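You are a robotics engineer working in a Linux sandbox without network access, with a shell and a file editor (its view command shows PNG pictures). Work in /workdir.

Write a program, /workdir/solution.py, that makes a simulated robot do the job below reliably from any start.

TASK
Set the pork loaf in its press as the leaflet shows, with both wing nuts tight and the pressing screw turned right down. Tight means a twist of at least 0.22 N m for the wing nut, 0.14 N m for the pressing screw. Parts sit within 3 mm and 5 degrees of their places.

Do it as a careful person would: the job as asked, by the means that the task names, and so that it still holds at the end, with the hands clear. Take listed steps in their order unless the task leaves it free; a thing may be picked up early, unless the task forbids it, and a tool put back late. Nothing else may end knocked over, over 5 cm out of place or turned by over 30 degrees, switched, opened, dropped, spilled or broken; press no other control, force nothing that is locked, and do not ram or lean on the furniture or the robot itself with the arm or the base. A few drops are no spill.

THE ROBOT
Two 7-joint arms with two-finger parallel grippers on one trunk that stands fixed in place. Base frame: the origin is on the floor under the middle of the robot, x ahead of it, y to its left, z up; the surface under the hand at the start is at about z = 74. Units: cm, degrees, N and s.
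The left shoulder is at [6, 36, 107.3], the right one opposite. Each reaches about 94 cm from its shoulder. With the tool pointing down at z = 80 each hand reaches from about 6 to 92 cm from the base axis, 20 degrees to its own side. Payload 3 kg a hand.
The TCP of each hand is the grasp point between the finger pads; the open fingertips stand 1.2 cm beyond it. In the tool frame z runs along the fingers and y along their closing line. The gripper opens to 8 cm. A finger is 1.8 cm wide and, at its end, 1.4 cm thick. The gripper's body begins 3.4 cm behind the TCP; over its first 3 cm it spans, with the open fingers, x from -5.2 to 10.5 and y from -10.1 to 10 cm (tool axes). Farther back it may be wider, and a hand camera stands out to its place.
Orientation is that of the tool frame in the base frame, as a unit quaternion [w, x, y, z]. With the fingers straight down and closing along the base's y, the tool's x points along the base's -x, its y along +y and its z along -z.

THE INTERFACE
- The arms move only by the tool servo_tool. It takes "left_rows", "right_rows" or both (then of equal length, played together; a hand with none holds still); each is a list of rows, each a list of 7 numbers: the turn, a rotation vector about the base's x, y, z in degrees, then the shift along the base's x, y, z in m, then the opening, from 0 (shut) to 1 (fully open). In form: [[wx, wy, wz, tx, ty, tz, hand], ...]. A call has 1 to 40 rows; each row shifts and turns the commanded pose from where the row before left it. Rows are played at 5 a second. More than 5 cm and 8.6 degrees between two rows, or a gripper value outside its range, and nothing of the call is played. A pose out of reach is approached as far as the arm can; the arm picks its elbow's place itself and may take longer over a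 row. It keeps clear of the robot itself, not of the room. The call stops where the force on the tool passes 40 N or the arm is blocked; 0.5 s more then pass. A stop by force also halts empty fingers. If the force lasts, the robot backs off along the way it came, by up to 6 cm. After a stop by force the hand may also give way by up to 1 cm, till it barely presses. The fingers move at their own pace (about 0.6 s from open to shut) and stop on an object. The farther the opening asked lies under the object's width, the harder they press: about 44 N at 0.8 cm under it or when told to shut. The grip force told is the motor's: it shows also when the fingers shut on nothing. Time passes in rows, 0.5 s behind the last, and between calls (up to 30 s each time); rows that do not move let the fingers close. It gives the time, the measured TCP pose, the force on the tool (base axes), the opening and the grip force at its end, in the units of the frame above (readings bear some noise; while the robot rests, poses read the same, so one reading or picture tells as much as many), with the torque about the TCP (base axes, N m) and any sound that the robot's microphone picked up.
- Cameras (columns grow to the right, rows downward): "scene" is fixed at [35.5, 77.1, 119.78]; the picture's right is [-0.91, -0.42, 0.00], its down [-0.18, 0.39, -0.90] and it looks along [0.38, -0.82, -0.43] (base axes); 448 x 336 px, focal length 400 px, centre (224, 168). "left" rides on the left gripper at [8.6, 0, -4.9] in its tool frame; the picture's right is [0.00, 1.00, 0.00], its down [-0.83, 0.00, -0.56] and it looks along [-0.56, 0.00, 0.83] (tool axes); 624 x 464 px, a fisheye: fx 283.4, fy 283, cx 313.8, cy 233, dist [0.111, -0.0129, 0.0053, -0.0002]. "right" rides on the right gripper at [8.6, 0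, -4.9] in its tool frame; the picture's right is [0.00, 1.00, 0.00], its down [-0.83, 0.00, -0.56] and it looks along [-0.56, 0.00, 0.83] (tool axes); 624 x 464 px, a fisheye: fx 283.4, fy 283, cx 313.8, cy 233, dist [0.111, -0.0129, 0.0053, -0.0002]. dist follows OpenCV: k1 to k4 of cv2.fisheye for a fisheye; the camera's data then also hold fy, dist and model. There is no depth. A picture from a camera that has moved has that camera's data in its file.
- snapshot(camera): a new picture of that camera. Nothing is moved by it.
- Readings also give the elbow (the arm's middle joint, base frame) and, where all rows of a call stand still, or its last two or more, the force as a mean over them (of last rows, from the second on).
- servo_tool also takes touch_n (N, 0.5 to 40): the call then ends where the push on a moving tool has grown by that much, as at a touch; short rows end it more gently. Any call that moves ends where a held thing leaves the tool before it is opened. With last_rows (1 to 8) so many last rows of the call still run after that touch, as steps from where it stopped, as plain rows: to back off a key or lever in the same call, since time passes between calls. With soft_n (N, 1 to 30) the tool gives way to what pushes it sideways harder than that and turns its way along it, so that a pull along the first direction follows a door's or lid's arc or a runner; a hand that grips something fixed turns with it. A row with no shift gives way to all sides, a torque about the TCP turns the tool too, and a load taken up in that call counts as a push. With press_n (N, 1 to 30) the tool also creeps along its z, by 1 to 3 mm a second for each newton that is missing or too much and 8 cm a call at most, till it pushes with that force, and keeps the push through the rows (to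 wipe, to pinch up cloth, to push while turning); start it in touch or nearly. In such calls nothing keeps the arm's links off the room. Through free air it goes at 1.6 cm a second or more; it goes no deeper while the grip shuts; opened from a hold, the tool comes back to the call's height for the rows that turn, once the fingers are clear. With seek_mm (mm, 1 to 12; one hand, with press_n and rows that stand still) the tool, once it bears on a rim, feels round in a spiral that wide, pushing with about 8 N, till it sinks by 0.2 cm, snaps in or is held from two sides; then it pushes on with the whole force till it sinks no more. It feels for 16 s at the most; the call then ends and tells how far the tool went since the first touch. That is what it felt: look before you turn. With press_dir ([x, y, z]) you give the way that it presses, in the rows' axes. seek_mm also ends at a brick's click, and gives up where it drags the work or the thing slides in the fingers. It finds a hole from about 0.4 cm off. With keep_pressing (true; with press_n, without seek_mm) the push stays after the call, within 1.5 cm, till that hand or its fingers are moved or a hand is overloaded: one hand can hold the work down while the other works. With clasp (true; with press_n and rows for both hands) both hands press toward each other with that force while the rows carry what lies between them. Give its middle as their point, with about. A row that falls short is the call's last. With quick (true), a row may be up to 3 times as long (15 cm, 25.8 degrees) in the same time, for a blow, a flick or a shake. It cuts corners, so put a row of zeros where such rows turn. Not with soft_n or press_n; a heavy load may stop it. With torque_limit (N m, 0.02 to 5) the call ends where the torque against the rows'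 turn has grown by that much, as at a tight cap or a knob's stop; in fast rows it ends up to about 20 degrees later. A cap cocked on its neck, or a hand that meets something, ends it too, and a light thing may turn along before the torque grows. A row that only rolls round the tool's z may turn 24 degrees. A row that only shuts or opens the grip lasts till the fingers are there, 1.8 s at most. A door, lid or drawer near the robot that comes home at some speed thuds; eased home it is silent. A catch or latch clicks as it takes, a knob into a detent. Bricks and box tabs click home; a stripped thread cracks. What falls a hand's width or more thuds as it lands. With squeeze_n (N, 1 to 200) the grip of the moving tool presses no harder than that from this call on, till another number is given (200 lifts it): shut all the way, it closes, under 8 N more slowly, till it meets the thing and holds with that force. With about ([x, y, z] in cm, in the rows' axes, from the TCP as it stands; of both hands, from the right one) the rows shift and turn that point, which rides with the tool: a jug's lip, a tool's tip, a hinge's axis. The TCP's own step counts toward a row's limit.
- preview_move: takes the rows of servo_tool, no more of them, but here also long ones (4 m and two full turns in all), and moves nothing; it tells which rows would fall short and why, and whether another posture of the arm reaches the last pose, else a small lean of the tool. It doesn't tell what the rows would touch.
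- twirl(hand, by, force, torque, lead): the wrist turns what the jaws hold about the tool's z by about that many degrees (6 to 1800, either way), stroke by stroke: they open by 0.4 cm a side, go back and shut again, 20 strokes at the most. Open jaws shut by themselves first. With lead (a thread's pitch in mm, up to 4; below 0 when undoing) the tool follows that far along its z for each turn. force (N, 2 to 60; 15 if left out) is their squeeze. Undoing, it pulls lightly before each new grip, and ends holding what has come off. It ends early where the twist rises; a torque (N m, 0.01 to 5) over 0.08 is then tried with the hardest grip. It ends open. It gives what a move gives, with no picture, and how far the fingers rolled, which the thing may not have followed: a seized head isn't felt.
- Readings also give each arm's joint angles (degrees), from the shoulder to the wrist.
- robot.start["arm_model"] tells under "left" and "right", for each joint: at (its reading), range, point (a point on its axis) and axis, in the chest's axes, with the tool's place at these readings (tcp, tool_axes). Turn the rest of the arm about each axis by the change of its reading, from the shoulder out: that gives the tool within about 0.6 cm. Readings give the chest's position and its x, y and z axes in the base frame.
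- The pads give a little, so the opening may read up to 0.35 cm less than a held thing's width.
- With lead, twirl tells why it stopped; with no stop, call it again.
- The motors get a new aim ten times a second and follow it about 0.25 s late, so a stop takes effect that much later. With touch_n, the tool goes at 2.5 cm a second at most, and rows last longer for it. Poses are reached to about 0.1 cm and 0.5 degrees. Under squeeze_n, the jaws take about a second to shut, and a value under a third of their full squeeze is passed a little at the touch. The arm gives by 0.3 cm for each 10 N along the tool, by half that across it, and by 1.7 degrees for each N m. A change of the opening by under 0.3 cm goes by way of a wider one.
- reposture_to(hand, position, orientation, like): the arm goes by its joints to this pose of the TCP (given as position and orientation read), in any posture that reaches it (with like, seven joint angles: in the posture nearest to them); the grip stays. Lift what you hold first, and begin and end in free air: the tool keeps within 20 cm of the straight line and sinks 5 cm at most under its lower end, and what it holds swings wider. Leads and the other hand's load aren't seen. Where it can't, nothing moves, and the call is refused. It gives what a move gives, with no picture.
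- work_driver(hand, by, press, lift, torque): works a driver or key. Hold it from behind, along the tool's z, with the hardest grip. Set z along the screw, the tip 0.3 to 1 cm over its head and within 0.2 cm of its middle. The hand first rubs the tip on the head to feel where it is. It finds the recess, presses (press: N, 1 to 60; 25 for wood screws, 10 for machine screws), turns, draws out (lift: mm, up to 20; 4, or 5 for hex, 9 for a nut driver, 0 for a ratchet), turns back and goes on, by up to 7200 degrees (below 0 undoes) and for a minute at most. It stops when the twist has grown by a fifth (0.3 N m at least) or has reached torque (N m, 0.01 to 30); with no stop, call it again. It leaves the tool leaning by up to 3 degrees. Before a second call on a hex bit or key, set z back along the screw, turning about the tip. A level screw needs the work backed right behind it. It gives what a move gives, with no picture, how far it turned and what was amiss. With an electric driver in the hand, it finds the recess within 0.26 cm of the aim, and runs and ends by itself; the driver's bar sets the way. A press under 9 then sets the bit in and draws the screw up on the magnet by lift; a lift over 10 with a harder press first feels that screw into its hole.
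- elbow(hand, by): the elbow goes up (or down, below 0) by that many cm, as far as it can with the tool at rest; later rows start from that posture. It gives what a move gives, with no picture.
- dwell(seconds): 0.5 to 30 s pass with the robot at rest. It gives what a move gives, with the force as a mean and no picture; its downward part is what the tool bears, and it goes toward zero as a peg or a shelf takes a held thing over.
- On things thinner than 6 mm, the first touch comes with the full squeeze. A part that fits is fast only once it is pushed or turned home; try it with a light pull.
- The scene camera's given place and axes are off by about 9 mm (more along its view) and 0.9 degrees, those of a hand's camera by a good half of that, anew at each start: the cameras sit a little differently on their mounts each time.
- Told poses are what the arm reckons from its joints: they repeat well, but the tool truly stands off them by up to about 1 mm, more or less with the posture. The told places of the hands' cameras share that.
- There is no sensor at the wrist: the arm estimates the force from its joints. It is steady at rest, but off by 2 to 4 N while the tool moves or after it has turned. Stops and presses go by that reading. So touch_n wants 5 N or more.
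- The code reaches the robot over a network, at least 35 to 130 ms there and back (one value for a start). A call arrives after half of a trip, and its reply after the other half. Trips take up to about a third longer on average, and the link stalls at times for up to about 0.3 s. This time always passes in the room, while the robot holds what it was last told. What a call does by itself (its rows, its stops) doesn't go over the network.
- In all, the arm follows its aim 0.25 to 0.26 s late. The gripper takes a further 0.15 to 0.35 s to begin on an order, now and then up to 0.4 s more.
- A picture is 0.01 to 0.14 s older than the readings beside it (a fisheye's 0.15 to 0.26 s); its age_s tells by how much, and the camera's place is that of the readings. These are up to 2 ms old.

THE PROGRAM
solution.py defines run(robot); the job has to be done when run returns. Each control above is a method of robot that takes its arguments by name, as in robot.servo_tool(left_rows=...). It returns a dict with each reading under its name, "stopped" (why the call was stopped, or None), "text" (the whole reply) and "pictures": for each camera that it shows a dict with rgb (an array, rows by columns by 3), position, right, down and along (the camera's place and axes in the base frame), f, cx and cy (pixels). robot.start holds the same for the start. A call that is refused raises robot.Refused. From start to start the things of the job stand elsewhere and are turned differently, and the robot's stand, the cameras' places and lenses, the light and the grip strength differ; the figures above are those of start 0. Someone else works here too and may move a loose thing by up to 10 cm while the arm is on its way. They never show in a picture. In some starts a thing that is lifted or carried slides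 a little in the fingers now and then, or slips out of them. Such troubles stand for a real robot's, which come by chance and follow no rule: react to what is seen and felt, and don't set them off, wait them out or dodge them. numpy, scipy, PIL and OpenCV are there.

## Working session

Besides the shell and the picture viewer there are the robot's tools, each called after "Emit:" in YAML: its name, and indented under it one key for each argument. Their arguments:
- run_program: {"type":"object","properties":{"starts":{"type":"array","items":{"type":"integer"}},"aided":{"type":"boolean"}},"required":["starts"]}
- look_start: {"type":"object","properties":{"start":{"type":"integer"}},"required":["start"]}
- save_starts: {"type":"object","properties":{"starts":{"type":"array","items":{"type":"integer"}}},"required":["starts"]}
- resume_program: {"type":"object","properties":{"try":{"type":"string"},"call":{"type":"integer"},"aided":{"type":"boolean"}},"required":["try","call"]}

Start 0 reads:
t: 0.0
left_position: [47.36, 23.66, 99.53]
left_orientation: [0.0, 0.0, 1.0, 0.0]
left_wrist_force: [0.0, 0.0, 0.0]
left_wrist_torque: [0.0, 0.0, 0.0]
left_gripper_width: 8.01
left_grasp_force: 0.0
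left_joint angles: [9.6, -14.0, 7.0, 146.2, 2.3, 47.8, 14.9]
left_elbow: [6.1, 35.01, 139.9]
right_position: [57.96, -32.52, 100.19]
right_orientation: [0.0, 0.0, 1.0, 0.0]
right_wrist_force: [0.0, 0.0, 0.0]
right_wrist_torque: [0.0, 0.0, 0.0]
right_gripper_width: 8.01
right_grasp_force: 0.1
right_joint angles: [4.8, 0.2, -0.9, 129.1, 0.0, 50.7, 3.9]
right_elbow: [14.39, -35.39, 138.89]
chest position: [0.01, -0.01, 107.3]
chest axes: [[1.0, 0.0, 0.0], [0.0, 1.0, 0.0], [0.0, 0.0, 1.0]]
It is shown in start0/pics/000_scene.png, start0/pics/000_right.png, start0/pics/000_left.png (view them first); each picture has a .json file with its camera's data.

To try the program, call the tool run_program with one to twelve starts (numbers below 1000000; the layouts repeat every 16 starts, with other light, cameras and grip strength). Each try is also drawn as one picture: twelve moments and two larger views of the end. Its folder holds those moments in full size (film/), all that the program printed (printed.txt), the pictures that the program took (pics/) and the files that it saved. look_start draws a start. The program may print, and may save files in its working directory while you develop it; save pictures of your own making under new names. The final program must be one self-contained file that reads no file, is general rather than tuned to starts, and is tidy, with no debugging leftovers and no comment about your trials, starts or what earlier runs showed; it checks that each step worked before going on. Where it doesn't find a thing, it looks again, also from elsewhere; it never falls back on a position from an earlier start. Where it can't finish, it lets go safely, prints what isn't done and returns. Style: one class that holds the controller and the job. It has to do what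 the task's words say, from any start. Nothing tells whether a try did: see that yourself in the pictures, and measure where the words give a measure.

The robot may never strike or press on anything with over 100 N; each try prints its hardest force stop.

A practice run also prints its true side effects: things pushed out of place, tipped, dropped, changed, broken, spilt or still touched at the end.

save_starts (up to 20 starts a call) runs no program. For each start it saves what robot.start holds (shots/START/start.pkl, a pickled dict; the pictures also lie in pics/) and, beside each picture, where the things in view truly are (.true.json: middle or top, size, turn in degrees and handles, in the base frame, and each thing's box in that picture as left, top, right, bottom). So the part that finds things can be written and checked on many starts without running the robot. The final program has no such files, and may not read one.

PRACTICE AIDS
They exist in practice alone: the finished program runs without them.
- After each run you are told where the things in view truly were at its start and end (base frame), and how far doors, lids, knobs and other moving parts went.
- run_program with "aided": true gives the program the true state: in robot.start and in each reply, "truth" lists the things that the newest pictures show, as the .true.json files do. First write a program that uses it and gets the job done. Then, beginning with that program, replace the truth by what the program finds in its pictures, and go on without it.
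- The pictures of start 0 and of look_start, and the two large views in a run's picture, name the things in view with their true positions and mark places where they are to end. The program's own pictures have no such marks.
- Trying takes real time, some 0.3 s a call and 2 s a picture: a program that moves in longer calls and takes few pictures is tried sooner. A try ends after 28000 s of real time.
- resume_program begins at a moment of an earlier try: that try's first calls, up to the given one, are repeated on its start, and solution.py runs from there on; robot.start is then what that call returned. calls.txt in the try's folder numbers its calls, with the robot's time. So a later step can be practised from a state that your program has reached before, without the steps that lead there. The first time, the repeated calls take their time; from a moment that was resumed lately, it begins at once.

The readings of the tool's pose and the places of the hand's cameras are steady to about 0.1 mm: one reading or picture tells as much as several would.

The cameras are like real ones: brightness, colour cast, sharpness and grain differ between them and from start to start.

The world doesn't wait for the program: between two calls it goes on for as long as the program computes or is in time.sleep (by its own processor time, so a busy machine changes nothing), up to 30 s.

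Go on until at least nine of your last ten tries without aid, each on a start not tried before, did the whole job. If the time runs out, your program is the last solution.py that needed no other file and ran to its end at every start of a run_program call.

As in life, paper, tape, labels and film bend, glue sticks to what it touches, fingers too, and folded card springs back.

```bash
cd /workdir && ls -laR . | head -50 && cat start0/pics/*.json
```

```text
.:
total 16
drwxr-xr-x  4 agent agent 4096 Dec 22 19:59 .
drwxr-xr-x 22 root  root  4096 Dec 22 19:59 ..
drwxr-xr-x  2 agent agent 4096 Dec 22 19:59 pics
drwxr-xr-x  3 agent agent 4096 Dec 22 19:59 start0

./pics:
total 8
drwxr-xr-x 2 agent agent 4096 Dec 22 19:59 .
drwxr-xr-x 4 agent agent 4096 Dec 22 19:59 ..

./start0:
total 12
drwxr-xr-x 3 agent agent 4096 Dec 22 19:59 .
drwxr-xr-x 4 agent agent 4096 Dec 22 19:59 ..
drwxr-xr-x 2 agent agent 4096 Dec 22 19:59 pics

./start0/pics:
total 1132
drwxr-xr-x 2 agent agent   4096 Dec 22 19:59 .
drwxr-xr-x 3 agent agent   4096 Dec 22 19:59 ..
-rw-r--r-- 1 agent agent    268 Jan  1  1970 000_left.json
-rw-r--r-- 1 agent agent 430636 Jan  1  1970 000_left.png
-rw-r--r-- 1 agent agent    269 Jan  1  1970 000_right.json
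-rw-r--r-- 1 agent agent 425347 Jan  1  1970 000_right.png
-rw-r--r-- 1 agent agent    195 Jan  1  1970 000_scene.json
-rw-r--r-- 1 agent agent 277201 Jan  1  1970 000_scene.png
{"position": [38.75, 23.63, 104.4], "right": [0.0006, 1.0, 0.0009], "down": [0.8276, -0.0009, 0.5613], "along": [0.5613, 0.0005, -0.8276], "f": 283.4, "cx": 313.8, "cy": 233.0, "fy": 283.0, "dist": [0.111, -0.0129, 0.0053, -0.0002], "model": "fisheye", "age_s": 0.234}{"position": [49.37, -32.43, 105.1], "right": [0.0011, 1.0, 0.0008], "down": [0.8273, -0.0014, 0.5618], "along": [0.5618, 0.0001, -0.8273], "f": 283.4, "cx": 313.8, "cy": 233.0, "fy": 283.0, "dist": [0.111, -0.0129, 0.0053, -0.0002], "model": "fisheye", "age_s": 0.236}{"position": [35.5, 77.1, 119.78], "right": [-0.9072, -0.4207, 0.0], "down": [-0.1794, 0.3868, -0.9045], "along": [0.3806, -0.8206, -0.4264], "f": 399.8, "cx": 224.0, "cy": 168.0, "age_s": 0.107}
```

View /workdir/start0/pics/000_scene.png

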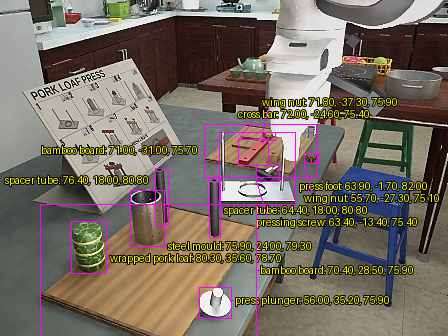

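View /workdir/start0/pics/000_right.png

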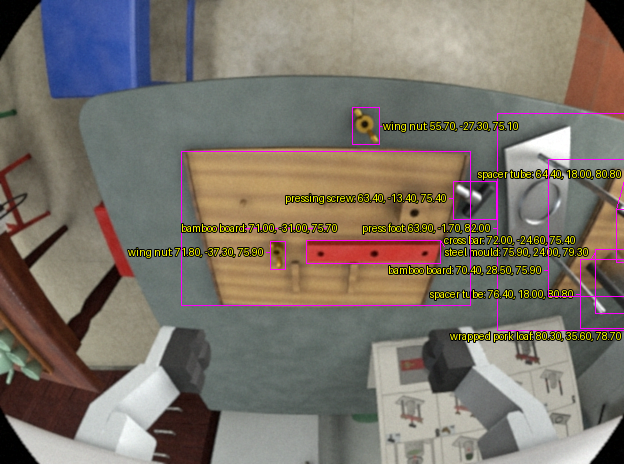

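View /workdir/start0/pics/000_left.png

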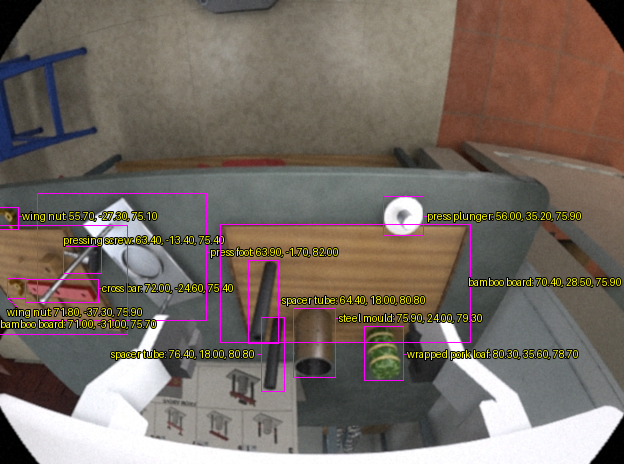

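Emit:
save_starts:
  starts: [0,1,2,3,4,5,6,7,8,9,10,11,12,13,14,15]

```text
shots/0: start.pkl, pics/000_scene.true.json, pics/000_right.true.json, pics/000_left.true.json
shots/1: start.pkl, pics/000_scene.true.json, pics/000_right.true.json, pics/000_left.true.json
shots/2: start.pkl, pics/000_scene.true.json, pics/000_right.true.json, pics/000_left.true.json
shots/3: start.pkl, pics/000_scene.true.json, pics/000_right.true.json, pics/000_left.true.json
shots/4: start.pkl, pics/000_scene.true.json, pics/000_right.true.json, pics/000_left.true.json
shots/5: start.pkl, pics/000_scene.true.json, pics/000_right.true.json, pics/000_left.true.json
shots/6: start.pkl, pics/000_scene.true.json, pics/000_right.true.json, pics/000_left.true.json
shots/7: start.pkl, pics/000_scene.true.json, pics/000_right.true.json, pics/000_left.true.json
shots/8: start.pkl, pics/000_scene.true.json, pics/000_right.true.json, pics/000_left.true.json
shots/9: start.pkl, pics/000_scene.true.json, pics/000_right.true.json, pics/000_left.true.json
shots/10: start.pkl, pics/000_scene.true.json, pics/000_right.true.json, pics/000_left.true.json
shots/11: start.pkl, pics/000_scene.true.json, pics/000_right.true.json, pics/000_left.true.json
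shots/12: start.pkl, pics/000_scene.true.json, pics/000_right.true.json, pics/000_left.true.json
shots/13: start.pkl, pics/000_scene.true.json, pics/000_right.true.json, pics/000_left.true.json
shots/14: start.pkl, pics/000_scene.true.json, pics/000_right.true.json, pics/000_left.true.json
shots/15: start.pkl, pics/000_scene.true.json, pics/000_right.true.json, pics/000_left.true.json
```

```bash
cd /workdir && nproc && free -g && python3 -c "import numpy, scipy, cv2, PIL, sys; print(sys.version, numpy.__version__, scipy.__version__, cv2.__version__, PIL.__version__)"; pip list 2>/dev/null | head -50
```

```text
2
               total        used        free      shared  buff/cache   available
Mem:               3           0           3           0           0           3
Swap:              0           0           0
3.13.15 (main, Aug  5 2026, 12:25:43) [GCC 15.3.0] 2.3.5 1.16.1 4.12.0 12.3.0
```

```bash
cd /workdir && ls -R shots/0 && for c in scene left right; do echo $c; cat shots/0/pics/000_$c.true.json; echo; done; python3 -c "
import pickle
d=pickle.load(open('shots/0/start.pkl','rb'))
for k,v in d.items():
    if k=='pictures':
        for c,p in v.items(): print(c,{a:(b if a!='rgb' else b.shape) for a,b in p.items()})
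    else: print(k,repr(v))
"
```

```text
shots/0:
pics
start.pkl

shots/0/pics:
000_left.json
000_left.png
000_left.true.json
000_right.json
000_right.png
000_right.true.json
000_scene.json
000_scene.png
000_scene.true.json
scene
{"time_s": 0.0, "things": [{"name": "press foot", "centre": [63.9, -1.7, 82.0], "size": [19.0, 10.0, 16.0], "yaw": 24.0, "tilt": 0, "foot_top_z": [74.0, 90.0], "box": [219, 132, 295, 204]}, {"name": "steel mould", "centre": [75.9, 24.0, 79.3], "size": [5.8, 5.7, 9.0], "yaw": 18.0, "tilt": 0, "foot_top_z": [74.8, 83.8], "box": [130, 190, 164, 246]}, {"name": "wrapped pork loaf", "centre": [80.3, 35.6, 78.7], "size": [4.8, 4.8, 7.8], "yaw": -158.0, "tilt": 0, "foot_top_z": [74.8, 82.6], "box": [71, 221, 106, 273]}, {"name": "press plunger", "centre": [56.0, 35.2, 75.9], "size": [5.0, 5.0, 3.0], "yaw": 47.0, "tilt": 12, "foot_top_z": [73.8, 78.1], "box": [199, 287, 231, 318]}, {"name": "cross bar", "centre": [72.0, -24.6, 75.4], "size": [17.6, 2.8, 1.2], "yaw": 90.0, "tilt": 0, "foot_top_z": [74.8, 76.0], "box": [238, 139, 268, 165]}, {"name": "spacer tube", "centre": [64.4, 18.0, 80.8], "size": [1.8, 1.8, 12.0], "yaw": -90.0, "tilt": 0, "foot_top_z": [74.8, 86.8], "box": [209, 178, 220, 237]}, {"name": "spacer tube", "centre": [76.4, 18.0, 80.8], "size": [1.8, 1.8, 12.0], "yaw": -90.0, "tilt": 0, "foot_top_z": [74.8, 86.8], "box": [155, 168, 168, 224]}, {"name": "wing nut", "centre": [55.7, -27.3, 75.1], "size": [4.2, 1.8, 2.3], "yaw": 36.0, "tilt": 0, "foot_top_z": [74.0, 76.3], "box": [304, 153, 319, 163]}, {"name": "wing nut", "centre": [71.8, -37.3, 75.9], "size": [4.2, 1.8, 2.3], "yaw": -168.0, "tilt": 0, "foot_top_z": [74.8, 77.1], "box": [262, 132, 275, 140]}, {"name": "pressing screw", "centre": [63.4, -13.4, 75.4], "size": [5.2, 1.8, 6.0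], "yaw": 152.0, "tilt": 104, "foot_top_z": [73.8, 77.0], "box": [256, 165, 279, 181]}, {"name": "bamboo board", "centre": [71.0, -31.0, 75.7], "size": [33.0, 25.0, 3.4], "yaw": -90.0, "tilt": 0, "foot_top_z": [74.0, 77.4], "box": [204, 124, 317, 177]}, {"name": "bamboo board", "centre": [70.4, 28.5, 75.9], "size": [33.0, 25.0, 3.8], "yaw": -90.0, "tilt": 0, "foot_top_z": [74.0, 77.8], "box": [40, 204, 256, 336]}]}
left
{"time_s": 0.0, "things": [{"name": "press foot", "centre": [63.9, -1.7, 82.0], "size": [19.0, 10.0, 16.0], "yaw": 24.0, "tilt": 0, "foot_top_z": [74.0, 90.0], "box": [37, 193, 206, 320]}, {"name": "steel mould", "centre": [75.9, 24.0, 79.3], "size": [5.8, 5.7, 9.0], "yaw": 18.0, "tilt": 0, "foot_top_z": [74.8, 83.8], "box": [293, 308, 335, 377]}, {"name": "wrapped pork loaf", "centre": [80.3, 35.6, 78.7], "size": [4.8, 4.8, 7.8], "yaw": -158.0, "tilt": 0, "foot_top_z": [74.8, 82.6], "box": [364, 326, 403, 380]}, {"name": "press plunger", "centre": [56.0, 35.2, 75.9], "size": [5.0, 5.0, 3.0], "yaw": 47.0, "tilt": 12, "foot_top_z": [73.8, 78.1], "box": [383, 196, 423, 235]}, {"name": "cross bar", "centre": [72.0, -24.6, 75.4], "size": [17.6, 2.8, 1.2], "yaw": 90.0, "tilt": 0, "foot_top_z": [74.8, 76.0], "box": [25, 279, 98, 302]}, {"name": "spacer tube", "centre": [64.4, 18.0, 80.8], "size": [1.8, 1.8, 12.0], "yaw": -90.0, "tilt": 0, "foot_top_z": [74.8, 86.8], "box": [248, 260, 278, 343]}, {"name": "spacer tube", "centre": [76.4, 18.0, 80.8], "size": [1.8, 1.8, 12.0], "yaw": -90.0, "tilt": 0, "foot_top_z": [74.8, 86.8], "box": [261, 317, 284, 391]}, {"name": "wing nut", "centre": [55.7, -27.3, 75.1], "size": [4.2, 1.8, 2.3], "yaw": 36.0, "tilt": 0, "foot_top_z": [74.0, 76.3], "box": [-5, 207, 18, 229]}, {"name": "wing nut", "centre": [71.8, -37.3, 75.9],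 "size": [4.2, 1.8, 2.3], "yaw": -168.0, "tilt": 0, "foot_top_z": [74.8, 77.1], "box": [7, 278, 25, 298]}, {"name": "pressing screw", "centre": [63.4, -13.4, 75.4], "size": [5.2, 1.8, 6.0], "yaw": 152.0, "tilt": 104, "foot_top_z": [73.8, 77.0], "box": [63, 246, 101, 273]}, {"name": "bamboo board", "centre": [71.0, -31.0, 75.7], "size": [33.0, 25.0, 3.4], "yaw": -90.0, "tilt": 0, "foot_top_z": [74.0, 77.4], "box": [-38, 225, 127, 334]}, {"name": "bamboo board", "centre": [70.4, 28.5, 75.9], "size": [33.0, 25.0, 3.8], "yaw": -90.0, "tilt": 0, "foot_top_z": [74.0, 77.8], "box": [220, 224, 470, 342]}]}
right
{"time_s": 0.0, "things": [{"name": "press foot", "centre": [63.9, -1.7, 82.0], "size": [19.0, 10.0, 16.0], "yaw": 24.0, "tilt": 0, "foot_top_z": [74.0, 90.0], "box": [497, 113, 634, 330]}, {"name": "steel mould", "centre": [75.9, 24.0, 79.3], "size": [5.8, 5.7, 9.0], "yaw": 18.0, "tilt": 0, "foot_top_z": [74.8, 83.8], "box": [595, 249, 656, 313]}, {"name": "wrapped pork loaf", "centre": [80.3, 35.6, 78.7], "size": [4.8, 4.8, 7.8], "yaw": -158.0, "tilt": 0, "foot_top_z": [74.8, 82.6], "box": [639, 283, 663, 311]}, {"name": "press plunger", "centre": [56.0, 35.2, 75.9], "size": [5.0, 5.0, 3.0], "yaw": 47.0, "tilt": 12, "foot_top_z": [73.8, 78.1]}, {"name": "cross bar", "centre": [72.0, -24.6, 75.4], "size": [17.6, 2.8, 1.2], "yaw": 90.0, "tilt": 0, "foot_top_z": [74.8, 76.0], "box": [306, 240, 440, 263]}, {"name": "spacer tube", "centre": [64.4, 18.0, 80.8], "size": [1.8, 1.8, 12.0], "yaw": -90.0, "tilt": 0, "foot_top_z": [74.8, 86.8], "box": [616, 209, 678, 262]}, {"name": "spacer tube", "centre": [76.4, 18.0, 80.8], "size": [1.8, 1.8, 12.0], "yaw": -90.0, "tilt": 0, "foot_top_z": [74.8, 86.8], "box": [580, 259, 642, 328]}, {"name": "wing nut", "centre": [55.7, -27.3, 75.1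], "size": [4.2, 1.8, 2.3], "yaw": 36.0, "tilt": 0, "foot_top_z": [74.0, 76.3], "box": [352, 107, 379, 144]}, {"name": "wing nut", "centre": [71.8, -37.3, 75.9], "size": [4.2, 1.8, 2.3], "yaw": -168.0, "tilt": 0, "foot_top_z": [74.8, 77.1], "box": [270, 241, 285, 269]}, {"name": "pressing screw", "centre": [63.4, -13.4, 75.4], "size": [5.2, 1.8, 6.0], "yaw": 152.0, "tilt": 104, "foot_top_z": [73.8, 77.0], "box": [453, 181, 496, 219]}, {"name": "bamboo board", "centre": [71.0, -31.0, 75.7], "size": [33.0, 25.0, 3.4], "yaw": -90.0, "tilt": 0, "foot_top_z": [74.0, 77.4], "box": [181, 151, 470, 305]}, {"name": "bamboo board", "centre": [70.4, 28.5, 75.9], "size": [33.0, 25.0, 3.8], "yaw": -90.0, "tilt": 0, "foot_top_z": [74.0, 77.8], "box": [548, 159, 676, 296]}]}
stopped None
text 't: 0.0\nleft_position: [47.36, 23.66, 99.53]\nleft_orientation: [0.0, 0.0, 1.0, 0.0]\nleft_wrist_force: [0.0, 0.0, 0.0]\nleft_wrist_torque: [0.0, 0.0, 0.0]\nleft_gripper_width: 8.01\nleft_grasp_force: 0.0\nleft_joint angles: [9.6, -14.0, 7.0, 146.2, 2.3, 47.8, 14.9]\nleft_elbow: [6.1, 35.01, 139.9]\nright_position: [57.96, -32.52, 100.19]\nright_orientation: [0.0, 0.0, 1.0, 0.0]\nright_wrist_force: [0.0, 0.0, 0.0]\nright_wrist_torque: [0.0, 0.0, 0.0]\nright_gripper_width: 8.01\nright_grasp_force: 0.1\nright_joint angles: [4.8, 0.2, -0.9, 129.1, 0.0, 50.7, 3.9]\nright_elbow: [14.39, -35.39, 138.89]\nchest position: [0.01, -0.01, 107.3]\nchest axes: [[1.0, 0.0, 0.0], [0.0, 1.0, 0.0], [0.0, 0.0, 1.0]]'
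t 0.0
left_position [47.36, 23.66, 99.53]
left_orientation [0.0, 0.0, 1.0, 0.0]
left_wrist_force [0.0, 0.0, 0.0]
left_wrist_torque [0.0, 0.0, 0.0]
left_gripper_width 8.01
left_grasp_force 0.0
left_joint angles [9.6, -14.0, 7.0, 146.2, 2.3, 47.8, 14.9]
left_elbow [6.1, 35.01, 139.9]
right_position [57.96, -32.52, 100.19]
right_orientation [0.0, 0.0, 1.0, 0.0]
right_wrist_force [0.0, 0.0, 0.0]
right_wrist_torque [0.0, 0.0, 0.0]
right_gripper_width 8.01
right_grasp_force 0.1
right_joint angles [4.8, 0.2, -0.9, 129.1, 0.0, 50.7, 3.9]
right_elbow [14.39, -35.39, 138.89]
chest position [0.01, -0.01, 107.3]
chest axes [[1.0, 0.0, 0.0], [0.0, 1.0, 0.0], [0.0, 0.0, 1.0]]
scene {'position': array([ 35.5 ,  77.1 , 119.78]), 'right': array([-0.9072, -0.4207,  0.    ]), 'down': array([-0.1794,  0.3868, -0.9045]), 'along': array([ 0.3806, -0.8206, -0.4264]), 'f': 399.8, 'cx': 224.0, 'cy': 168.0, 'age_s': 0.107, 'rgb': (336, 448, 3)}
right {'position': array([ 49.37, -32.43, 105.1 ]), 'right': array([1.1e-03, 1.0e+00, 8.0e-04]), 'down': array([ 0.8273, -0.0014,  0.5618]), 'along': array([ 5.618e-01,  1.000e-04, -8.273e-01]), 'f': 283.4, 'cx': 313.8, 'cy': 233.0, 'fy': 283.0, 'dist': array([ 0.111 , -0.0129,  0.0053, -0.0002]), 'model': 'fisheye', 'age_s': 0.236, 'rgb': (464, 624, 3)}
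left {'position': array([ 38.75,  23.63, 104.4 ]), 'right': array([6.e-04, 1.e+00, 9.e-04]), 'down': array([ 0.8276, -0.0009,  0.5613]), 'along': array([ 5.613e-01,  5.000e-04, -8.276e-01]), 'f': 283.4, 'cx': 313.8, 'cy': 233.0, 'fy': 283.0, 'dist': array([ 0.111 , -0.0129,  0.0053, -0.0002]), 'model': 'fisheye', 'age_s': 0.234, 'rgb': (464, 624, 3)}
arm_model {'left': {'at': [9.62, -14.04, 7.02, 146.18, 2.29, 47.81, 14.88], 'range': [[-164.0, 164.0], [-99.0, 99.0], [-164.0, 164.0], [6.0, 174.0], [-164.0, 164.0], [-33.0, 179.0], [-209.0, 119.0]], 'point': [[6.0, 36.0, 0.0], [6.0, 36.0, 0.0], [-1.56, 37.28, 30.66], [6.1, 34.96, 32.64], [38.86, 25.91, 12.94], [38.86, 25.91, 12.94], [47.35, 23.65, 2.24]], 'axis': [[0.0, 0.0, -1.0], [0.1671, 0.9859, 0.0], [0.2392, -0.0405, -0.9701], [0.2828, 0.9587, 0.0297], [-0.7157, 0.1903, 0.672], [0.257, 0.9664, 0.0001], [0.0005, -0.0002, 1.0]], 'slides': [False, False, False, False, False, False, False], 'tcp': [47.35, 23.65, -7.76], 'tool_axes': [[-1.0, 0.0002, 0.0005], [0.0002, 1.0, 0.0002], [-0.0005, 0.0002, -1.0]]}, 'right': {'at': [4.76, 0.23, -0.92, 129.13, 0.01, 50.66, 3.88], 'range': [[-164.0, 164.0], [-99.0, 99.0], [-164.0, 164.0], [6.0, 174.0], [-164.0, 164.0], [-33.0, 179.0], [-209.0, 119.0]], 'point': [[6.0, -36.0, 0.0], [6.0, -36.0, 0.0], [6.13, -35.99, 31.6], [14.36, -35.44, 31.57], [49.2, -33.1, 13.59], [49.2, -33.1, 13.59], [57.98, -32.51, 2.89]], 'axis': [[0.0, 0.0, 1.0], [-0.083, 0.9966, 0.0], [0.004, 0.0003, 1.0], [-0.067, 0.9978, -0.0001], [0.7714, 0.0517, -0.6342], [-0.0668, 0.9978, 0.0001], [-0.0004, 0.0001, -1.0]], 'slides': [False, False, False, False, False, False, False], 'tcp': [57.97, -32.51, -7.11], 'tool_axes': [[-1.0, 0.0008, 0.0004], [0.0008, 1.0, 0.0001], [-0.0004, 0.0001, -1.0]]}}
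```

```bash
cd /workdir && mkdir -p v && python3 -c "
import pickle,cv2,numpy as np
d=pickle.load(open('shots/0/start.pkl','rb'))
im=d['pictures']['scene']['rgb'][...,::-1]
cv2.imwrite('v/s0.png',cv2.resize(im,None,fx=3,fy=3,interpolation=cv2.INTER_CUBIC))
cv2.imwrite('v/s0l.png',cv2.resize(im[50:230,10:200],None,fx=6,fy=6,interpolation=cv2.INTER_CUBIC))
for c in ['left','right']:
    im=d['pictures'][c]['rgb'][...,::-1]
    cv2.imwrite('v/s0%s.png'%c,cv2.resize(im,None,fx=2,fy=2,interpolation=cv2.INTER_CUBIC))
import json
for s in range(16):
    T={}
    print('start',s)
    d=pickle.load(open(f'shots/{s}/start.pkl','rb'))
    print(d['left_position'],d['right_position'],d['pictures']['scene']['position'])
    seen=[]
    for c in ['scene','left','right']:
        for t in json.load(open(f'shots/{s}/pics/000_{c}.true.json'))['things']:
            k=(t['name'],tuple(t['centre']))
            if k not in seen:
                seen.append(k); print('  ',t['name'],t['centre'],t['size'],t['yaw'],t['tilt'],t['foot_top_z'])
"
```

```text
start 0
[47.36, 23.66, 99.53] [57.96, -32.52, 100.19] [ 35.5   77.1  119.78]
   press foot [63.9, -1.7, 82.0] [19.0, 10.0, 16.0] 24.0 0 [74.0, 90.0]
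   steel mould [75.9, 24.0, 79.3] [5.8, 5.7, 9.0] 18.0 0 [74.8, 83.8]
   wrapped pork loaf [80.3, 35.6, 78.7] [4.8, 4.8, 7.8] -158.0 0 [74.8, 82.6]
   press plunger [56.0, 35.2, 75.9] [5.0, 5.0, 3.0] 47.0 12 [73.8, 78.1]
   cross bar [72.0, -24.6, 75.4] [17.6, 2.8, 1.2] 90.0 0 [74.8, 76.0]
   spacer tube [64.4, 18.0, 80.8] [1.8, 1.8, 12.0] -90.0 0 [74.8, 86.8]
   spacer tube [76.4, 18.0, 80.8] [1.8, 1.8, 12.0] -90.0 0 [74.8, 86.8]
   wing nut [55.7, -27.3, 75.1] [4.2, 1.8, 2.3] 36.0 0 [74.0, 76.3]
   wing nut [71.8, -37.3, 75.9] [4.2, 1.8, 2.3] -168.0 0 [74.8, 77.1]
   pressing screw [63.4, -13.4, 75.4] [5.2, 1.8, 6.0] 152.0 104 [73.8, 77.0]
   bamboo board [71.0, -31.0, 75.7] [33.0, 25.0, 3.4] -90.0 0 [74.0, 77.4]
   bamboo board [70.4, 28.5, 75.9] [33.0, 25.0, 3.8] -90.0 0 [74.0, 77.8]
start 1
[64.67, 16.35, 101.97] [50.63, -25.87, 105.72] [ 63.09 -91.48 124.61]
   press foot [75.3, -6.9, 82.0] [19.0, 10.0, 16.0] 40.0 0 [74.0, 90.0]
   steel mould [76.2, 18.2, 79.3] [5.8, 5.7, 9.0] -112.0 0 [74.8, 83.8]
   wrapped pork loaf [86.4, 29.4, 78.7] [4.8, 4.8, 7.8] 55.0 0 [74.8, 82.6]
   press plunger [75.7, 32.9, 76.3] [5.0, 5.0, 3.0] 6.0 0 [74.8, 77.8]
   cross bar [84.1, -32.9, 76.2] [17.6, 2.8, 1.2] 41.0 7 [74.8, 77.7]
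   spacer tube [70.0, 11.5, 80.8] [1.8, 1.8, 12.0] -90.0 0 [74.8, 86.8]
   spacer tube [82.0, 11.5, 80.8] [1.8, 1.8, 12.0] -90.0 0 [74.8, 86.8]
   wing nut [67.3, -40.5, 75.9] [4.2, 1.8, 2.3] 151.0 0 [74.8, 77.1]
   wing nut [62.6, -47.4, 75.1] [4.2, 1.8, 2.3] 165.0 0 [74.0, 76.3]
   pressing screw [70.2, -32.5, 77.8] [5.2, 1.8, 6.0] 177.0 0 [74.8, 80.7]
   bamboo board [76.0, 22.0, 75.9] [33.0, 25.0, 3.8] -90.0 0 [74.0, 77.8]
   bamboo board [77.6, -37.9, 75.7] [33.0, 25.0, 3.4] -89.0 0 [74.0, 77.4]
start 2
[64.92, 18.84, 103.4] [60.7, -26.51, 109.09] [ -13.1  -102.07  130.53]
   press foot [68.7, -2.9, 82.0] [19.0, 10.0, 16.0] 168.0 0 [74.0, 90.0]
   steel mould [55.2, 32.2, 78.5] [5.8, 5.7, 9.0] -164.0 0 [74.0, 83.0]
   wrapped pork loaf [83.3, 34.8, 78.7] [4.8, 4.8, 7.8] -171.0 0 [74.8, 82.6]
   press plunger [68.1, 36.7, 76.3] [5.0, 5.0, 3.0] 133.0 0 [74.8, 77.8]
   cross bar [73.1, -46.6, 75.7] [17.6, 2.8, 1.2] 105.0 2 [74.8, 76.7]
   spacer tube [66.1, 17.1, 80.8] [1.8, 1.8, 12.0] -93.0 0 [74.8, 86.8]
   spacer tube [78.1, 16.5, 80.8] [1.8, 1.8, 12.0] -93.0 0 [74.8, 86.8]
   wing nut [62.4, -34.4, 75.9] [4.2, 1.8, 2.3] 81.0 0 [74.8, 77.1]
   wing nut [65.7, -38.7, 75.9] [4.2, 1.8, 2.3] -112.0 0 [74.8, 77.1]
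   pressing screw [64.6, -16.0, 77.8] [5.2, 1.8, 6.0] 58.0 0 [74.8, 80.7]
   bamboo board [72.7, 27.3, 75.9] [33.0, 25.0, 3.8] -93.0 0 [74.0, 77.8]
   bamboo board [72.1, -32.4, 75.7] [33.0, 25.0, 3.4] -97.0 0 [74.0, 77.4]
   leaflet [99.5, 1.7, 87.3] [42.0, 19.3, 26.5] -93.0 0 [74.0, 100.5]
start 3
[65.9, 22.7, 107.21] [59.51, -28.63, 101.16] [ 18.81 117.19 134.08]
   press foot [63.6, -1.2, 82.0] [19.0, 10.0, 16.0] -87.0 0 [74.0, 90.0]
   steel mould [79.9, 26.3, 79.3] [5.8, 5.7, 9.0] -35.0 0 [74.8, 83.8]
   wrapped pork loaf [82.8, 40.5, 78.7] [4.8, 4.8, 7.8] -155.0 0 [74.8, 82.6]
   press plunger [62.4, 33.6, 76.3] [5.0, 5.0, 3.0] -147.0 0 [74.8, 77.8]
   cross bar [55.4, -33.8, 75.1] [17.6, 2.8, 1.2] 126.0 8 [73.8, 76.4]
   spacer tube [66.2, 17.9, 80.8] [1.8, 1.8, 12.0] -86.0 0 [74.8, 86.8]
   spacer tube [78.2, 18.7, 80.8] [1.8, 1.8, 12.0] -86.0 0 [74.8, 86.8]
   wing nut [69.6, -34.1, 75.9] [4.2, 1.8, 2.3] -154.0 0 [74.8, 77.1]
   wing nut [68.0, -47.7, 75.9] [4.2, 1.8, 2.3] -102.0 0 [74.8, 77.1]
   pressing screw [54.7, -19.8, 77.0] [5.2, 1.8, 6.0] 168.0 0 [74.0, 79.9]
   bamboo board [70.4, -33.9, 75.7] [33.0, 25.0, 3.4] -80.0 0 [74.0, 77.4]
   bamboo board [71.5, 28.8, 75.9] [33.0, 25.0, 3.8] -86.0 0 [74.0, 77.8]
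start 4
[52.51, 35.86, 98.7] [56.26, -14.37, 103.99] [ 16.01 -69.02 117.47]
   press foot [69.3, 17.2, 82.0] [19.0, 10.0, 16.0] -176.0 0 [74.0, 90.0]
   steel mould [80.2, 47.4, 79.3] [5.8, 5.7, 9.0] 38.0 0 [74.8, 83.8]
   wrapped pork loaf [71.2, 51.5, 78.7] [4.8, 4.8, 7.8] -174.0 0 [74.8, 82.6]
   press plunger [58.5, 36.0, 76.3] [5.0, 5.0, 3.0] -179.0 0 [74.8, 77.8]
   cross bar [58.0, -29.2, 75.2] [17.6, 2.8, 1.2] 102.0 30 [74.0, 76.4]
   spacer tube [64.4, 34.6, 80.8] [1.8, 1.8, 12.0] -84.0 0 [74.8, 86.8]
   spacer tube [76.3, 35.7, 80.8] [1.8, 1.8, 12.0] -84.0 0 [74.8, 86.8]
   wing nut [59.3, 7.7, 75.1] [4.2, 1.8, 2.3] -141.0 0 [74.0, 76.3]
   wing nut [67.4, -25.0, 75.9] [4.2, 1.8, 2.3] 17.0 0 [74.8, 77.1]
   pressing screw [72.8, 2.7, 78.2] [5.2, 1.8, 6.0] 168.0 0 [75.2, 81.2]
   bamboo board [69.3, 45.6, 75.9] [33.0, 25.0, 3.8] -84.0 0 [74.0, 77.8]
   bamboo board [72.8, -13.5, 75.7] [33.0, 25.0, 3.4] -94.0 0 [74.0, 77.4]
start 5
[55.49, 16.31, 108.94] [57.76, -29.78, 102.64] [  6.82  62.86 105.96]
   press foot [74.1, -2.0, 82.0] [19.0, 10.0, 16.0] 40.0 0 [74.0, 90.0]
   steel mould [57.6, 1.1, 78.5] [5.8, 5.7, 9.0] -147.0 0 [74.0, 83.0]
   wrapped pork loaf [72.8, 39.7, 78.7] [4.8, 4.8, 7.8] 90.0 0 [74.8, 82.6]
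   press plunger [84.7, 31.9, 76.1] [5.0, 5.0, 3.0] 171.0 15 [73.9, 78.2]
   cross bar [85.7, -34.1, 75.5] [17.6, 2.8, 1.2] -40.0 8 [74.0, 77.0]
   spacer tube [63.5, 17.3, 80.8] [1.8, 1.8, 12.0] -96.0 0 [74.8, 86.8]
   spacer tube [75.4, 16.1, 80.8] [1.8, 1.8, 12.0] -96.0 0 [74.8, 86.8]
   wing nut [68.8, -34.1, 75.9] [4.2, 1.8, 2.3] -121.0 0 [74.8, 77.1]
   wing nut [73.2, -45.6, 76.0] [4.2, 1.8, 2.3] -98.0 0 [74.8, 77.1]
   pressing screw [58.6, -25.9, 77.0] [5.2, 1.8, 6.0] 151.0 0 [74.0, 79.9]
   bamboo board [71.4, -31.0, 75.7] [33.0, 25.0, 3.4] -93.0 0 [74.0, 77.4]
   bamboo board [70.5, 27.2, 75.9] [33.0, 25.0, 3.8] -96.0 0 [74.0, 77.8]
start 6
[48.18, 24.79, 107.62] [60.16, -24.94, 102.12] [ 15.16  74.29 114.04]
   press foot [79.8, 8.9, 82.0] [19.0, 10.0, 16.0] 95.0 0 [74.0, 90.0]
   steel mould [56.4, 25.6, 79.0] [5.8, 5.7, 9.0] 165.0 11 [73.9, 84.1]
   wrapped pork loaf [75.9, 39.6, 78.7] [4.8, 4.8, 7.8] 81.0 0 [74.8, 82.6]
   press plunger [82.8, 28.5, 76.3] [5.0, 5.0, 3.0] -90.0 0 [74.8, 77.8]
   cross bar [60.8, -39.8, 74.6] [17.6, 2.8, 1.2] -19.0 0 [74.0, 75.2]
   spacer tube [65.0, 26.5, 80.8] [1.8, 1.8, 12.0] -90.0 0 [74.8, 86.8]
   spacer tube [77.0, 26.5, 80.8] [1.8, 1.8, 12.0] -90.0 0 [74.8, 86.8]
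   wing nut [62.5, -15.2, 75.9] [4.2, 1.8, 2.3] 142.0 0 [74.8, 77.1]
   wing nut [54.9, -29.1, 75.1] [4.2, 1.8, 2.3] -63.0 0 [74.0, 76.3]
   pressing screw [63.9, -0.1, 77.0] [5.2, 1.8, 6.0] -23.0 0 [74.0, 79.9]
   bamboo board [71.0, -21.0, 75.7] [33.0, 25.0, 3.4] -90.0 0 [74.0, 77.4]
   bamboo board [71.0, 37.0, 75.9] [33.0, 25.0, 3.8] -90.0 0 [74.0, 77.8]
start 7
[64.44, 14.42, 102.93] [31.28, -69.51, 98.49] [ 28.84  71.23 129.93]
   press foot [66.9, -7.5, 82.0] [19.0, 10.0, 16.0] 140.0 0 [74.0, 90.0]
   steel mould [88.2, 27.7, 79.0] [5.8, 5.7, 9.0] 82.0 11 [74.0, 84.0]
   wrapped pork loaf [74.0, 20.4, 78.7] [4.8, 4.8, 7.8] 86.0 0 [74.8, 82.6]
   press plunger [86.6, -6.3, 75.5] [5.0, 5.0, 3.0] -153.0 0 [74.0, 77.0]
   cross bar [84.3, -45.6, 76.1] [17.6, 2.8, 1.2] -83.0 2 [75.2, 77.1]
   spacer tube [66.7, 13.0, 80.8] [1.8, 1.8, 12.0] -94.0 0 [74.8, 86.8]
   spacer tube [78.7, 12.2, 80.8] [1.8, 1.8, 12.0] -94.0 0 [74.8, 86.8]
   wing nut [75.9, -41.5, 75.9] [4.2, 1.8, 2.3] -109.0 0 [74.8, 77.1]
   wing nut [66.2, -49.1, 75.9] [4.2, 1.8, 2.3] 163.0 0 [74.8, 77.1]
   pressing screw [67.6, -24.8, 77.8] [5.2, 1.8, 6.0] -151.0 0 [74.8, 80.7]
   bamboo board [73.3, 23.1, 75.9] [33.0, 25.0, 3.8] -94.0 0 [74.0, 77.8]
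start 8
[57.74, 29.47, 99.31] [55.88, -15.91, 100.8] [  6.12  85.59 118.08]
   press foot [75.1, 9.1, 82.0] [19.0, 10.0, 16.0] -87.0 0 [74.0, 90.0]
   steel mould [63.7, 17.3, 78.5] [5.8, 5.7, 9.0] -180.0 0 [74.0, 83.0]
   wrapped pork loaf [82.3, 50.8, 78.7] [4.8, 4.8, 7.8] 74.0 0 [74.8, 82.6]
   press plunger [59.8, 4.0, 75.5] [5.0, 5.0, 3.0] -37.0 0 [74.0, 77.0]
   cross bar [53.7, -16.9, 75.3] [17.6, 2.8, 1.2] 81.0 4 [74.0, 76.5]
   spacer tube [63.0, 28.7, 80.8] [1.8, 1.8, 12.0] -95.0 0 [74.8, 86.8]
   spacer tube [74.9, 27.6, 80.8] [1.8, 1.8, 12.0] -95.0 0 [74.8, 86.8]
   wing nut [64.1, -24.6, 75.9] [4.2, 1.8, 2.3] -83.0 0 [74.8, 77.1]
   wing nut [60.0, -28.6, 75.9] [4.2, 1.8, 2.3] -157.0 0 [74.8, 77.1]
   pressing screw [65.7, -18.9, 77.8] [5.2, 1.8, 6.0] -167.0 0 [74.8, 80.7]
   bamboo board [69.9, 38.6, 75.9] [33.0, 25.0, 3.8] -95.0 0 [74.0, 77.8]
   bamboo board [70.1, -23.9, 75.7] [33.0, 25.0, 3.4] -83.0 0 [74.0, 77.4]
start 9
[56.28, 17.11, 106.77] [46.12, -26.63, 109.23] [ 42.38 -95.06 117.43]
   press foot [74.5, -3.0, 82.0] [19.0, 10.0, 16.0] -94.0 0 [74.0, 90.0]
   steel mould [61.5, -4.0, 78.5] [5.8, 5.7, 9.0] 106.0 0 [74.0, 83.0]
   wrapped pork loaf [72.0, 36.1, 78.7] [4.8, 4.8, 7.8] 41.0 0 [74.8, 82.6]
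   press plunger [56.8, 17.4, 75.5] [5.0, 5.0, 3.0] 160.0 0 [74.0, 77.0]
   cross bar [70.7, -47.0, 76.0] [17.6, 2.8, 1.2] -99.0 2 [75.0, 76.9]
   spacer tube [66.4, 15.5, 80.8] [1.8, 1.8, 12.0] -88.0 0 [74.8, 86.8]
   spacer tube [78.3, 15.9, 80.8] [1.8, 1.8, 12.0] -88.0 0 [74.8, 86.8]
   wing nut [66.7, -27.3, 75.9] [4.2, 1.8, 2.3] -55.0 0 [74.8, 77.1]
   wing nut [60.7, -43.6, 75.9] [4.2, 1.8, 2.3] -168.0 0 [74.8, 77.1]
   pressing screw [57.3, -21.1, 77.8] [5.2, 1.8, 6.0] 104.0 0 [74.8, 80.7]
   bamboo board [72.0, 26.2, 75.9] [33.0, 25.0, 3.8] -88.0 0 [74.0, 77.8]
   bamboo board [69.4, -34.4, 75.7] [33.0, 25.0, 3.4] -83.0 0 [74.0, 77.4]
start 10
[59.6, 21.13, 99.78] [57.75, -30.48, 101.82] [ 18.75 108.29 124.88]
   press foot [73.9, 1.1, 82.0] [19.0, 10.0, 16.0] -23.0 0 [74.0, 90.0]
   steel mould [55.2, 26.4, 78.5] [5.8, 5.7, 9.0] -44.0 0 [74.0, 83.0]
   wrapped pork loaf [67.0, 33.3, 78.7] [4.8, 4.8, 7.8] 61.0 0 [74.8, 82.6]
   press plunger [56.0, 7.9, 75.5] [5.0, 5.0, 3.0] 48.0 0 [74.0, 77.0]
   cross bar [75.9, -44.0, 75.8] [17.6, 2.8, 1.2] -102.0 2 [74.8, 76.7]
   spacer tube [67.1, 20.6, 80.8] [1.8, 1.8, 12.0] -87.0 0 [74.8, 86.8]
   spacer tube [79.0, 21.3, 80.8] [1.8, 1.8, 12.0] -87.0 0 [74.8, 86.8]
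   wing nut [66.4, -38.1, 75.9] [4.2, 1.8, 2.3] -21.0 0 [74.8, 77.1]
   wing nut [60.6, -43.3, 75.9] [4.2, 1.8, 2.3] 116.0 0 [74.8, 77.1]
   pressing screw [59.5, -31.6, 77.8] [5.2, 1.8, 6.0] -157.0 0 [74.8, 80.7]
   bamboo board [69.9, -29.9, 75.7] [33.0, 25.0, 3.4] -84.0 0 [74.0, 77.4]
   bamboo board [72.5, 31.4, 75.9] [33.0, 25.0, 3.8] -87.0 0 [74.0, 77.8]
start 11
[54.09, 16.69, 107.4] [49.1, -22.38, 107.66] [ 17.22  62.92 118.61]
   press foot [71.4, -6.9, 82.0] [19.0, 10.0, 16.0] -177.0 0 [74.0, 90.0]
   steel mould [78.6, 33.4, 79.3] [5.8, 5.7, 9.0] -37.0 0 [74.8, 83.8]
   wrapped pork loaf [68.3, 29.0, 78.7] [4.8, 4.8, 7.8] -53.0 0 [74.8, 82.6]
   press plunger [83.8, 17.3, 76.1] [5.0, 5.0, 3.0] 167.0 18 [73.9, 78.4]
   cross bar [70.7, -34.7, 75.9] [17.6, 2.8, 1.2] 68.0 3 [74.8, 76.9]
   spacer tube [64.4, 16.1, 80.8] [1.8, 1.8, 12.0] -96.0 0 [74.8, 86.8]
   spacer tube [76.3, 14.9, 80.8] [1.8, 1.8, 12.0] -96.0 0 [74.8, 86.8]
   wing nut [56.1, -23.7, 75.1] [4.2, 1.8, 2.3] 148.0 0 [74.0, 76.3]
   wing nut [61.2, -37.7, 75.9] [4.2, 1.8, 2.3] -169.0 0 [74.8, 77.1]
   pressing screw [55.1, -16.7, 77.0] [5.2, 1.8, 6.0] -30.0 0 [74.0, 79.9]
   bamboo board [71.4, 26.0, 75.9] [33.0, 25.0, 3.8] -96.0 0 [74.0, 77.8]
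   bamboo board [71.0, -31.0, 75.7] [33.0, 25.0, 3.4] -90.0 0 [74.0, 77.4]
start 12
[65.75, 20.89, 104.42] [56.62, -30.83, 108.59] [-14.4   87.81 131.47]
   press foot [71.0, -2.5, 82.0] [19.0, 10.0, 16.0] -35.0 0 [74.0, 90.0]
   steel mould [57.3, 26.2, 79.0] [5.8, 5.7, 9.0] 105.0 13 [73.8, 84.2]
   wrapped pork loaf [83.3, 33.3, 78.7] [4.8, 4.8, 7.8] -111.0 0 [74.8, 82.6]
   press plunger [70.5, 40.1, 76.3] [5.0, 5.0, 3.0] -51.0 0 [74.8, 77.8]
   cross bar [70.9, -36.9, 75.4] [17.6, 2.8, 1.2] 60.0 0 [74.8, 76.0]
   spacer tube [65.0, 20.1, 80.8] [1.8, 1.8, 12.0] -96.0 0 [74.8, 86.8]
   spacer tube [76.9, 18.8, 80.8] [1.8, 1.8, 12.0] -96.0 0 [74.8, 86.8]
   wing nut [59.3, -35.3, 75.9] [4.2, 1.8, 2.3] 5.0 0 [74.8, 77.1]
   wing nut [62.7, -51.1, 75.1] [4.2, 1.8, 2.3] -144.0 0 [74.0, 76.3]
   pressing screw [61.1, -23.9, 77.8] [5.2, 1.8, 6.0] 144.0 0 [74.8, 80.7]
   bamboo board [72.1, 29.9, 75.9] [33.0, 25.0, 3.8] -96.0 0 [74.0, 77.8]
   bamboo board [71.0, -31.0, 75.7] [33.0, 25.0, 3.4] -90.0 0 [74.0, 77.4]
start 13
[53.85, 23.54, 106.17] [51.93, -26.15, 106.42] [ 49.75  97.34 120.44]
   press foot [76.4, 7.3, 82.0] [19.0, 10.0, 16.0] 9.0 0 [74.0, 90.0]
   steel mould [83.2, 39.5, 79.0] [5.8, 5.7, 9.0] -109.0 12 [73.8, 84.2]
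   wrapped pork loaf [69.2, 48.4, 78.7] [4.8, 4.8, 7.8] 86.0 0 [74.8, 82.6]
   press plunger [59.4, 4.8, 75.5] [5.0, 5.0, 3.0] 79.0 0 [74.0, 77.0]
   cross bar [71.9, -39.5, 75.7] [17.6, 2.8, 1.2] -89.0 2 [74.8, 76.6]
   spacer tube [64.3, 23.8, 80.8] [1.8, 1.8, 12.0] -84.0 0 [74.8, 86.8]
   spacer tube [76.2, 25.1, 80.8] [1.8, 1.8, 12.0] -84.0 0 [74.8, 86.8]
   wing nut [55.3, -30.4, 75.1] [4.2, 1.8, 2.3] 134.0 0 [74.0, 76.3]
   wing nut [61.9, -46.1, 75.1] [4.2, 1.8, 2.3] -42.0 0 [74.0, 76.3]
   pressing screw [67.9, -17.9, 77.8] [5.2, 1.8, 6.0] 6.0 0 [74.8, 80.7]
   bamboo board [69.2, 34.9, 75.9] [33.0, 25.0, 3.8] -84.0 0 [74.0, 77.8]
   bamboo board [71.0, -26.0, 75.7] [33.0, 25.0, 3.4] -90.0 0 [74.0, 77.4]
start 14
[52.2, 20.54, 104.03] [52.77, -18.81, 108.84] [ 32.89 -70.38 119.44]
   press foot [77.2, 8.1, 82.0] [19.0, 10.0, 16.0] 87.0 0 [74.0, 90.0]
   steel mould [76.6, 47.0, 79.3] [5.8, 5.7, 9.0] -60.0 0 [74.8, 83.8]
   wrapped pork loaf [89.9, 36.8, 76.4] [4.8, 4.8, 7.8] -89.0 90 [73.5, 79.2]
   press plunger [57.2, 44.6, 76.0] [5.0, 5.0, 3.0] 165.0 14 [73.9, 78.1]
   cross bar [71.4, -27.4, 75.9] [17.6, 2.8, 1.2] 95.0 24 [74.8, 77.0]
   spacer tube [63.9, 28.4, 80.8] [1.8, 1.8, 12.0] -94.0 0 [74.8, 86.8]
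   spacer tube [75.9, 27.5, 80.8] [1.8, 1.8, 12.0] -94.0 0 [74.8, 86.8]
   wing nut [74.0, -14.9, 75.9] [4.2, 1.8, 2.3] -81.0 0 [74.8, 77.1]
   wing nut [57.8, -23.1, 75.9] [4.2, 1.8, 2.3] -65.0 0 [74.8, 77.1]
   pressing screw [67.1, -8.4, 77.8] [5.2, 1.8, 6.0] 50.0 0 [74.8, 80.7]
   bamboo board [70.1, -21.8, 75.7] [33.0, 25.0, 3.4] -100.0 0 [74.0, 77.4]
   bamboo board [70.7, 38.4, 75.9] [33.0, 25.0, 3.8] -94.0 0 [74.0, 77.8]
start 15
[49.11, 25.94, 102.67] [49.0, -23.14, 99.99] [ 32.67  69.9  112.18]
   press foot [68.6, 2.2, 82.0] [19.0, 10.0, 16.0] -148.0 0 [74.0, 90.0]
   steel mould [76.3, 26.9, 79.3] [5.8, 5.7, 9.0] 97.0 0 [74.8, 83.8]
   wrapped pork loaf [83.7, 28.6, 78.7] [4.8, 4.8, 7.8] -95.0 0 [74.8, 82.6]
   press plunger [54.7, 25.1, 75.5] [5.0, 5.0, 3.0] -140.0 0 [74.0, 77.0]
   cross bar [82.0, -27.1, 75.8] [17.6, 2.8, 1.2] -106.0 14 [74.3, 77.3]
   spacer tube [67.4, 20.7, 80.8] [1.8, 1.8, 12.0] -88.0 0 [74.8, 86.8]
   spacer tube [79.4, 21.1, 80.8] [1.8, 1.8, 12.0] -88.0 0 [74.8, 86.8]
   wing nut [70.3, -22.1, 75.9] [4.2, 1.8, 2.3] -65.0 0 [74.8, 77.1]
   wing nut [66.4, -31.5, 75.9] [4.2, 1.8, 2.3] 178.0 0 [74.8, 77.1]
   pressing screw [56.9, -18.2, 77.0] [5.2, 1.8, 6.0] 97.0 0 [74.0, 79.9]
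   bamboo board [71.0, -26.0, 75.7] [33.0, 25.0, 3.4] -90.0 0 [74.0, 77.4]
   bamboo board [73.1, 31.4, 75.9] [33.0, 25.0, 3.8] -88.0 0 [74.0, 77.8]
```

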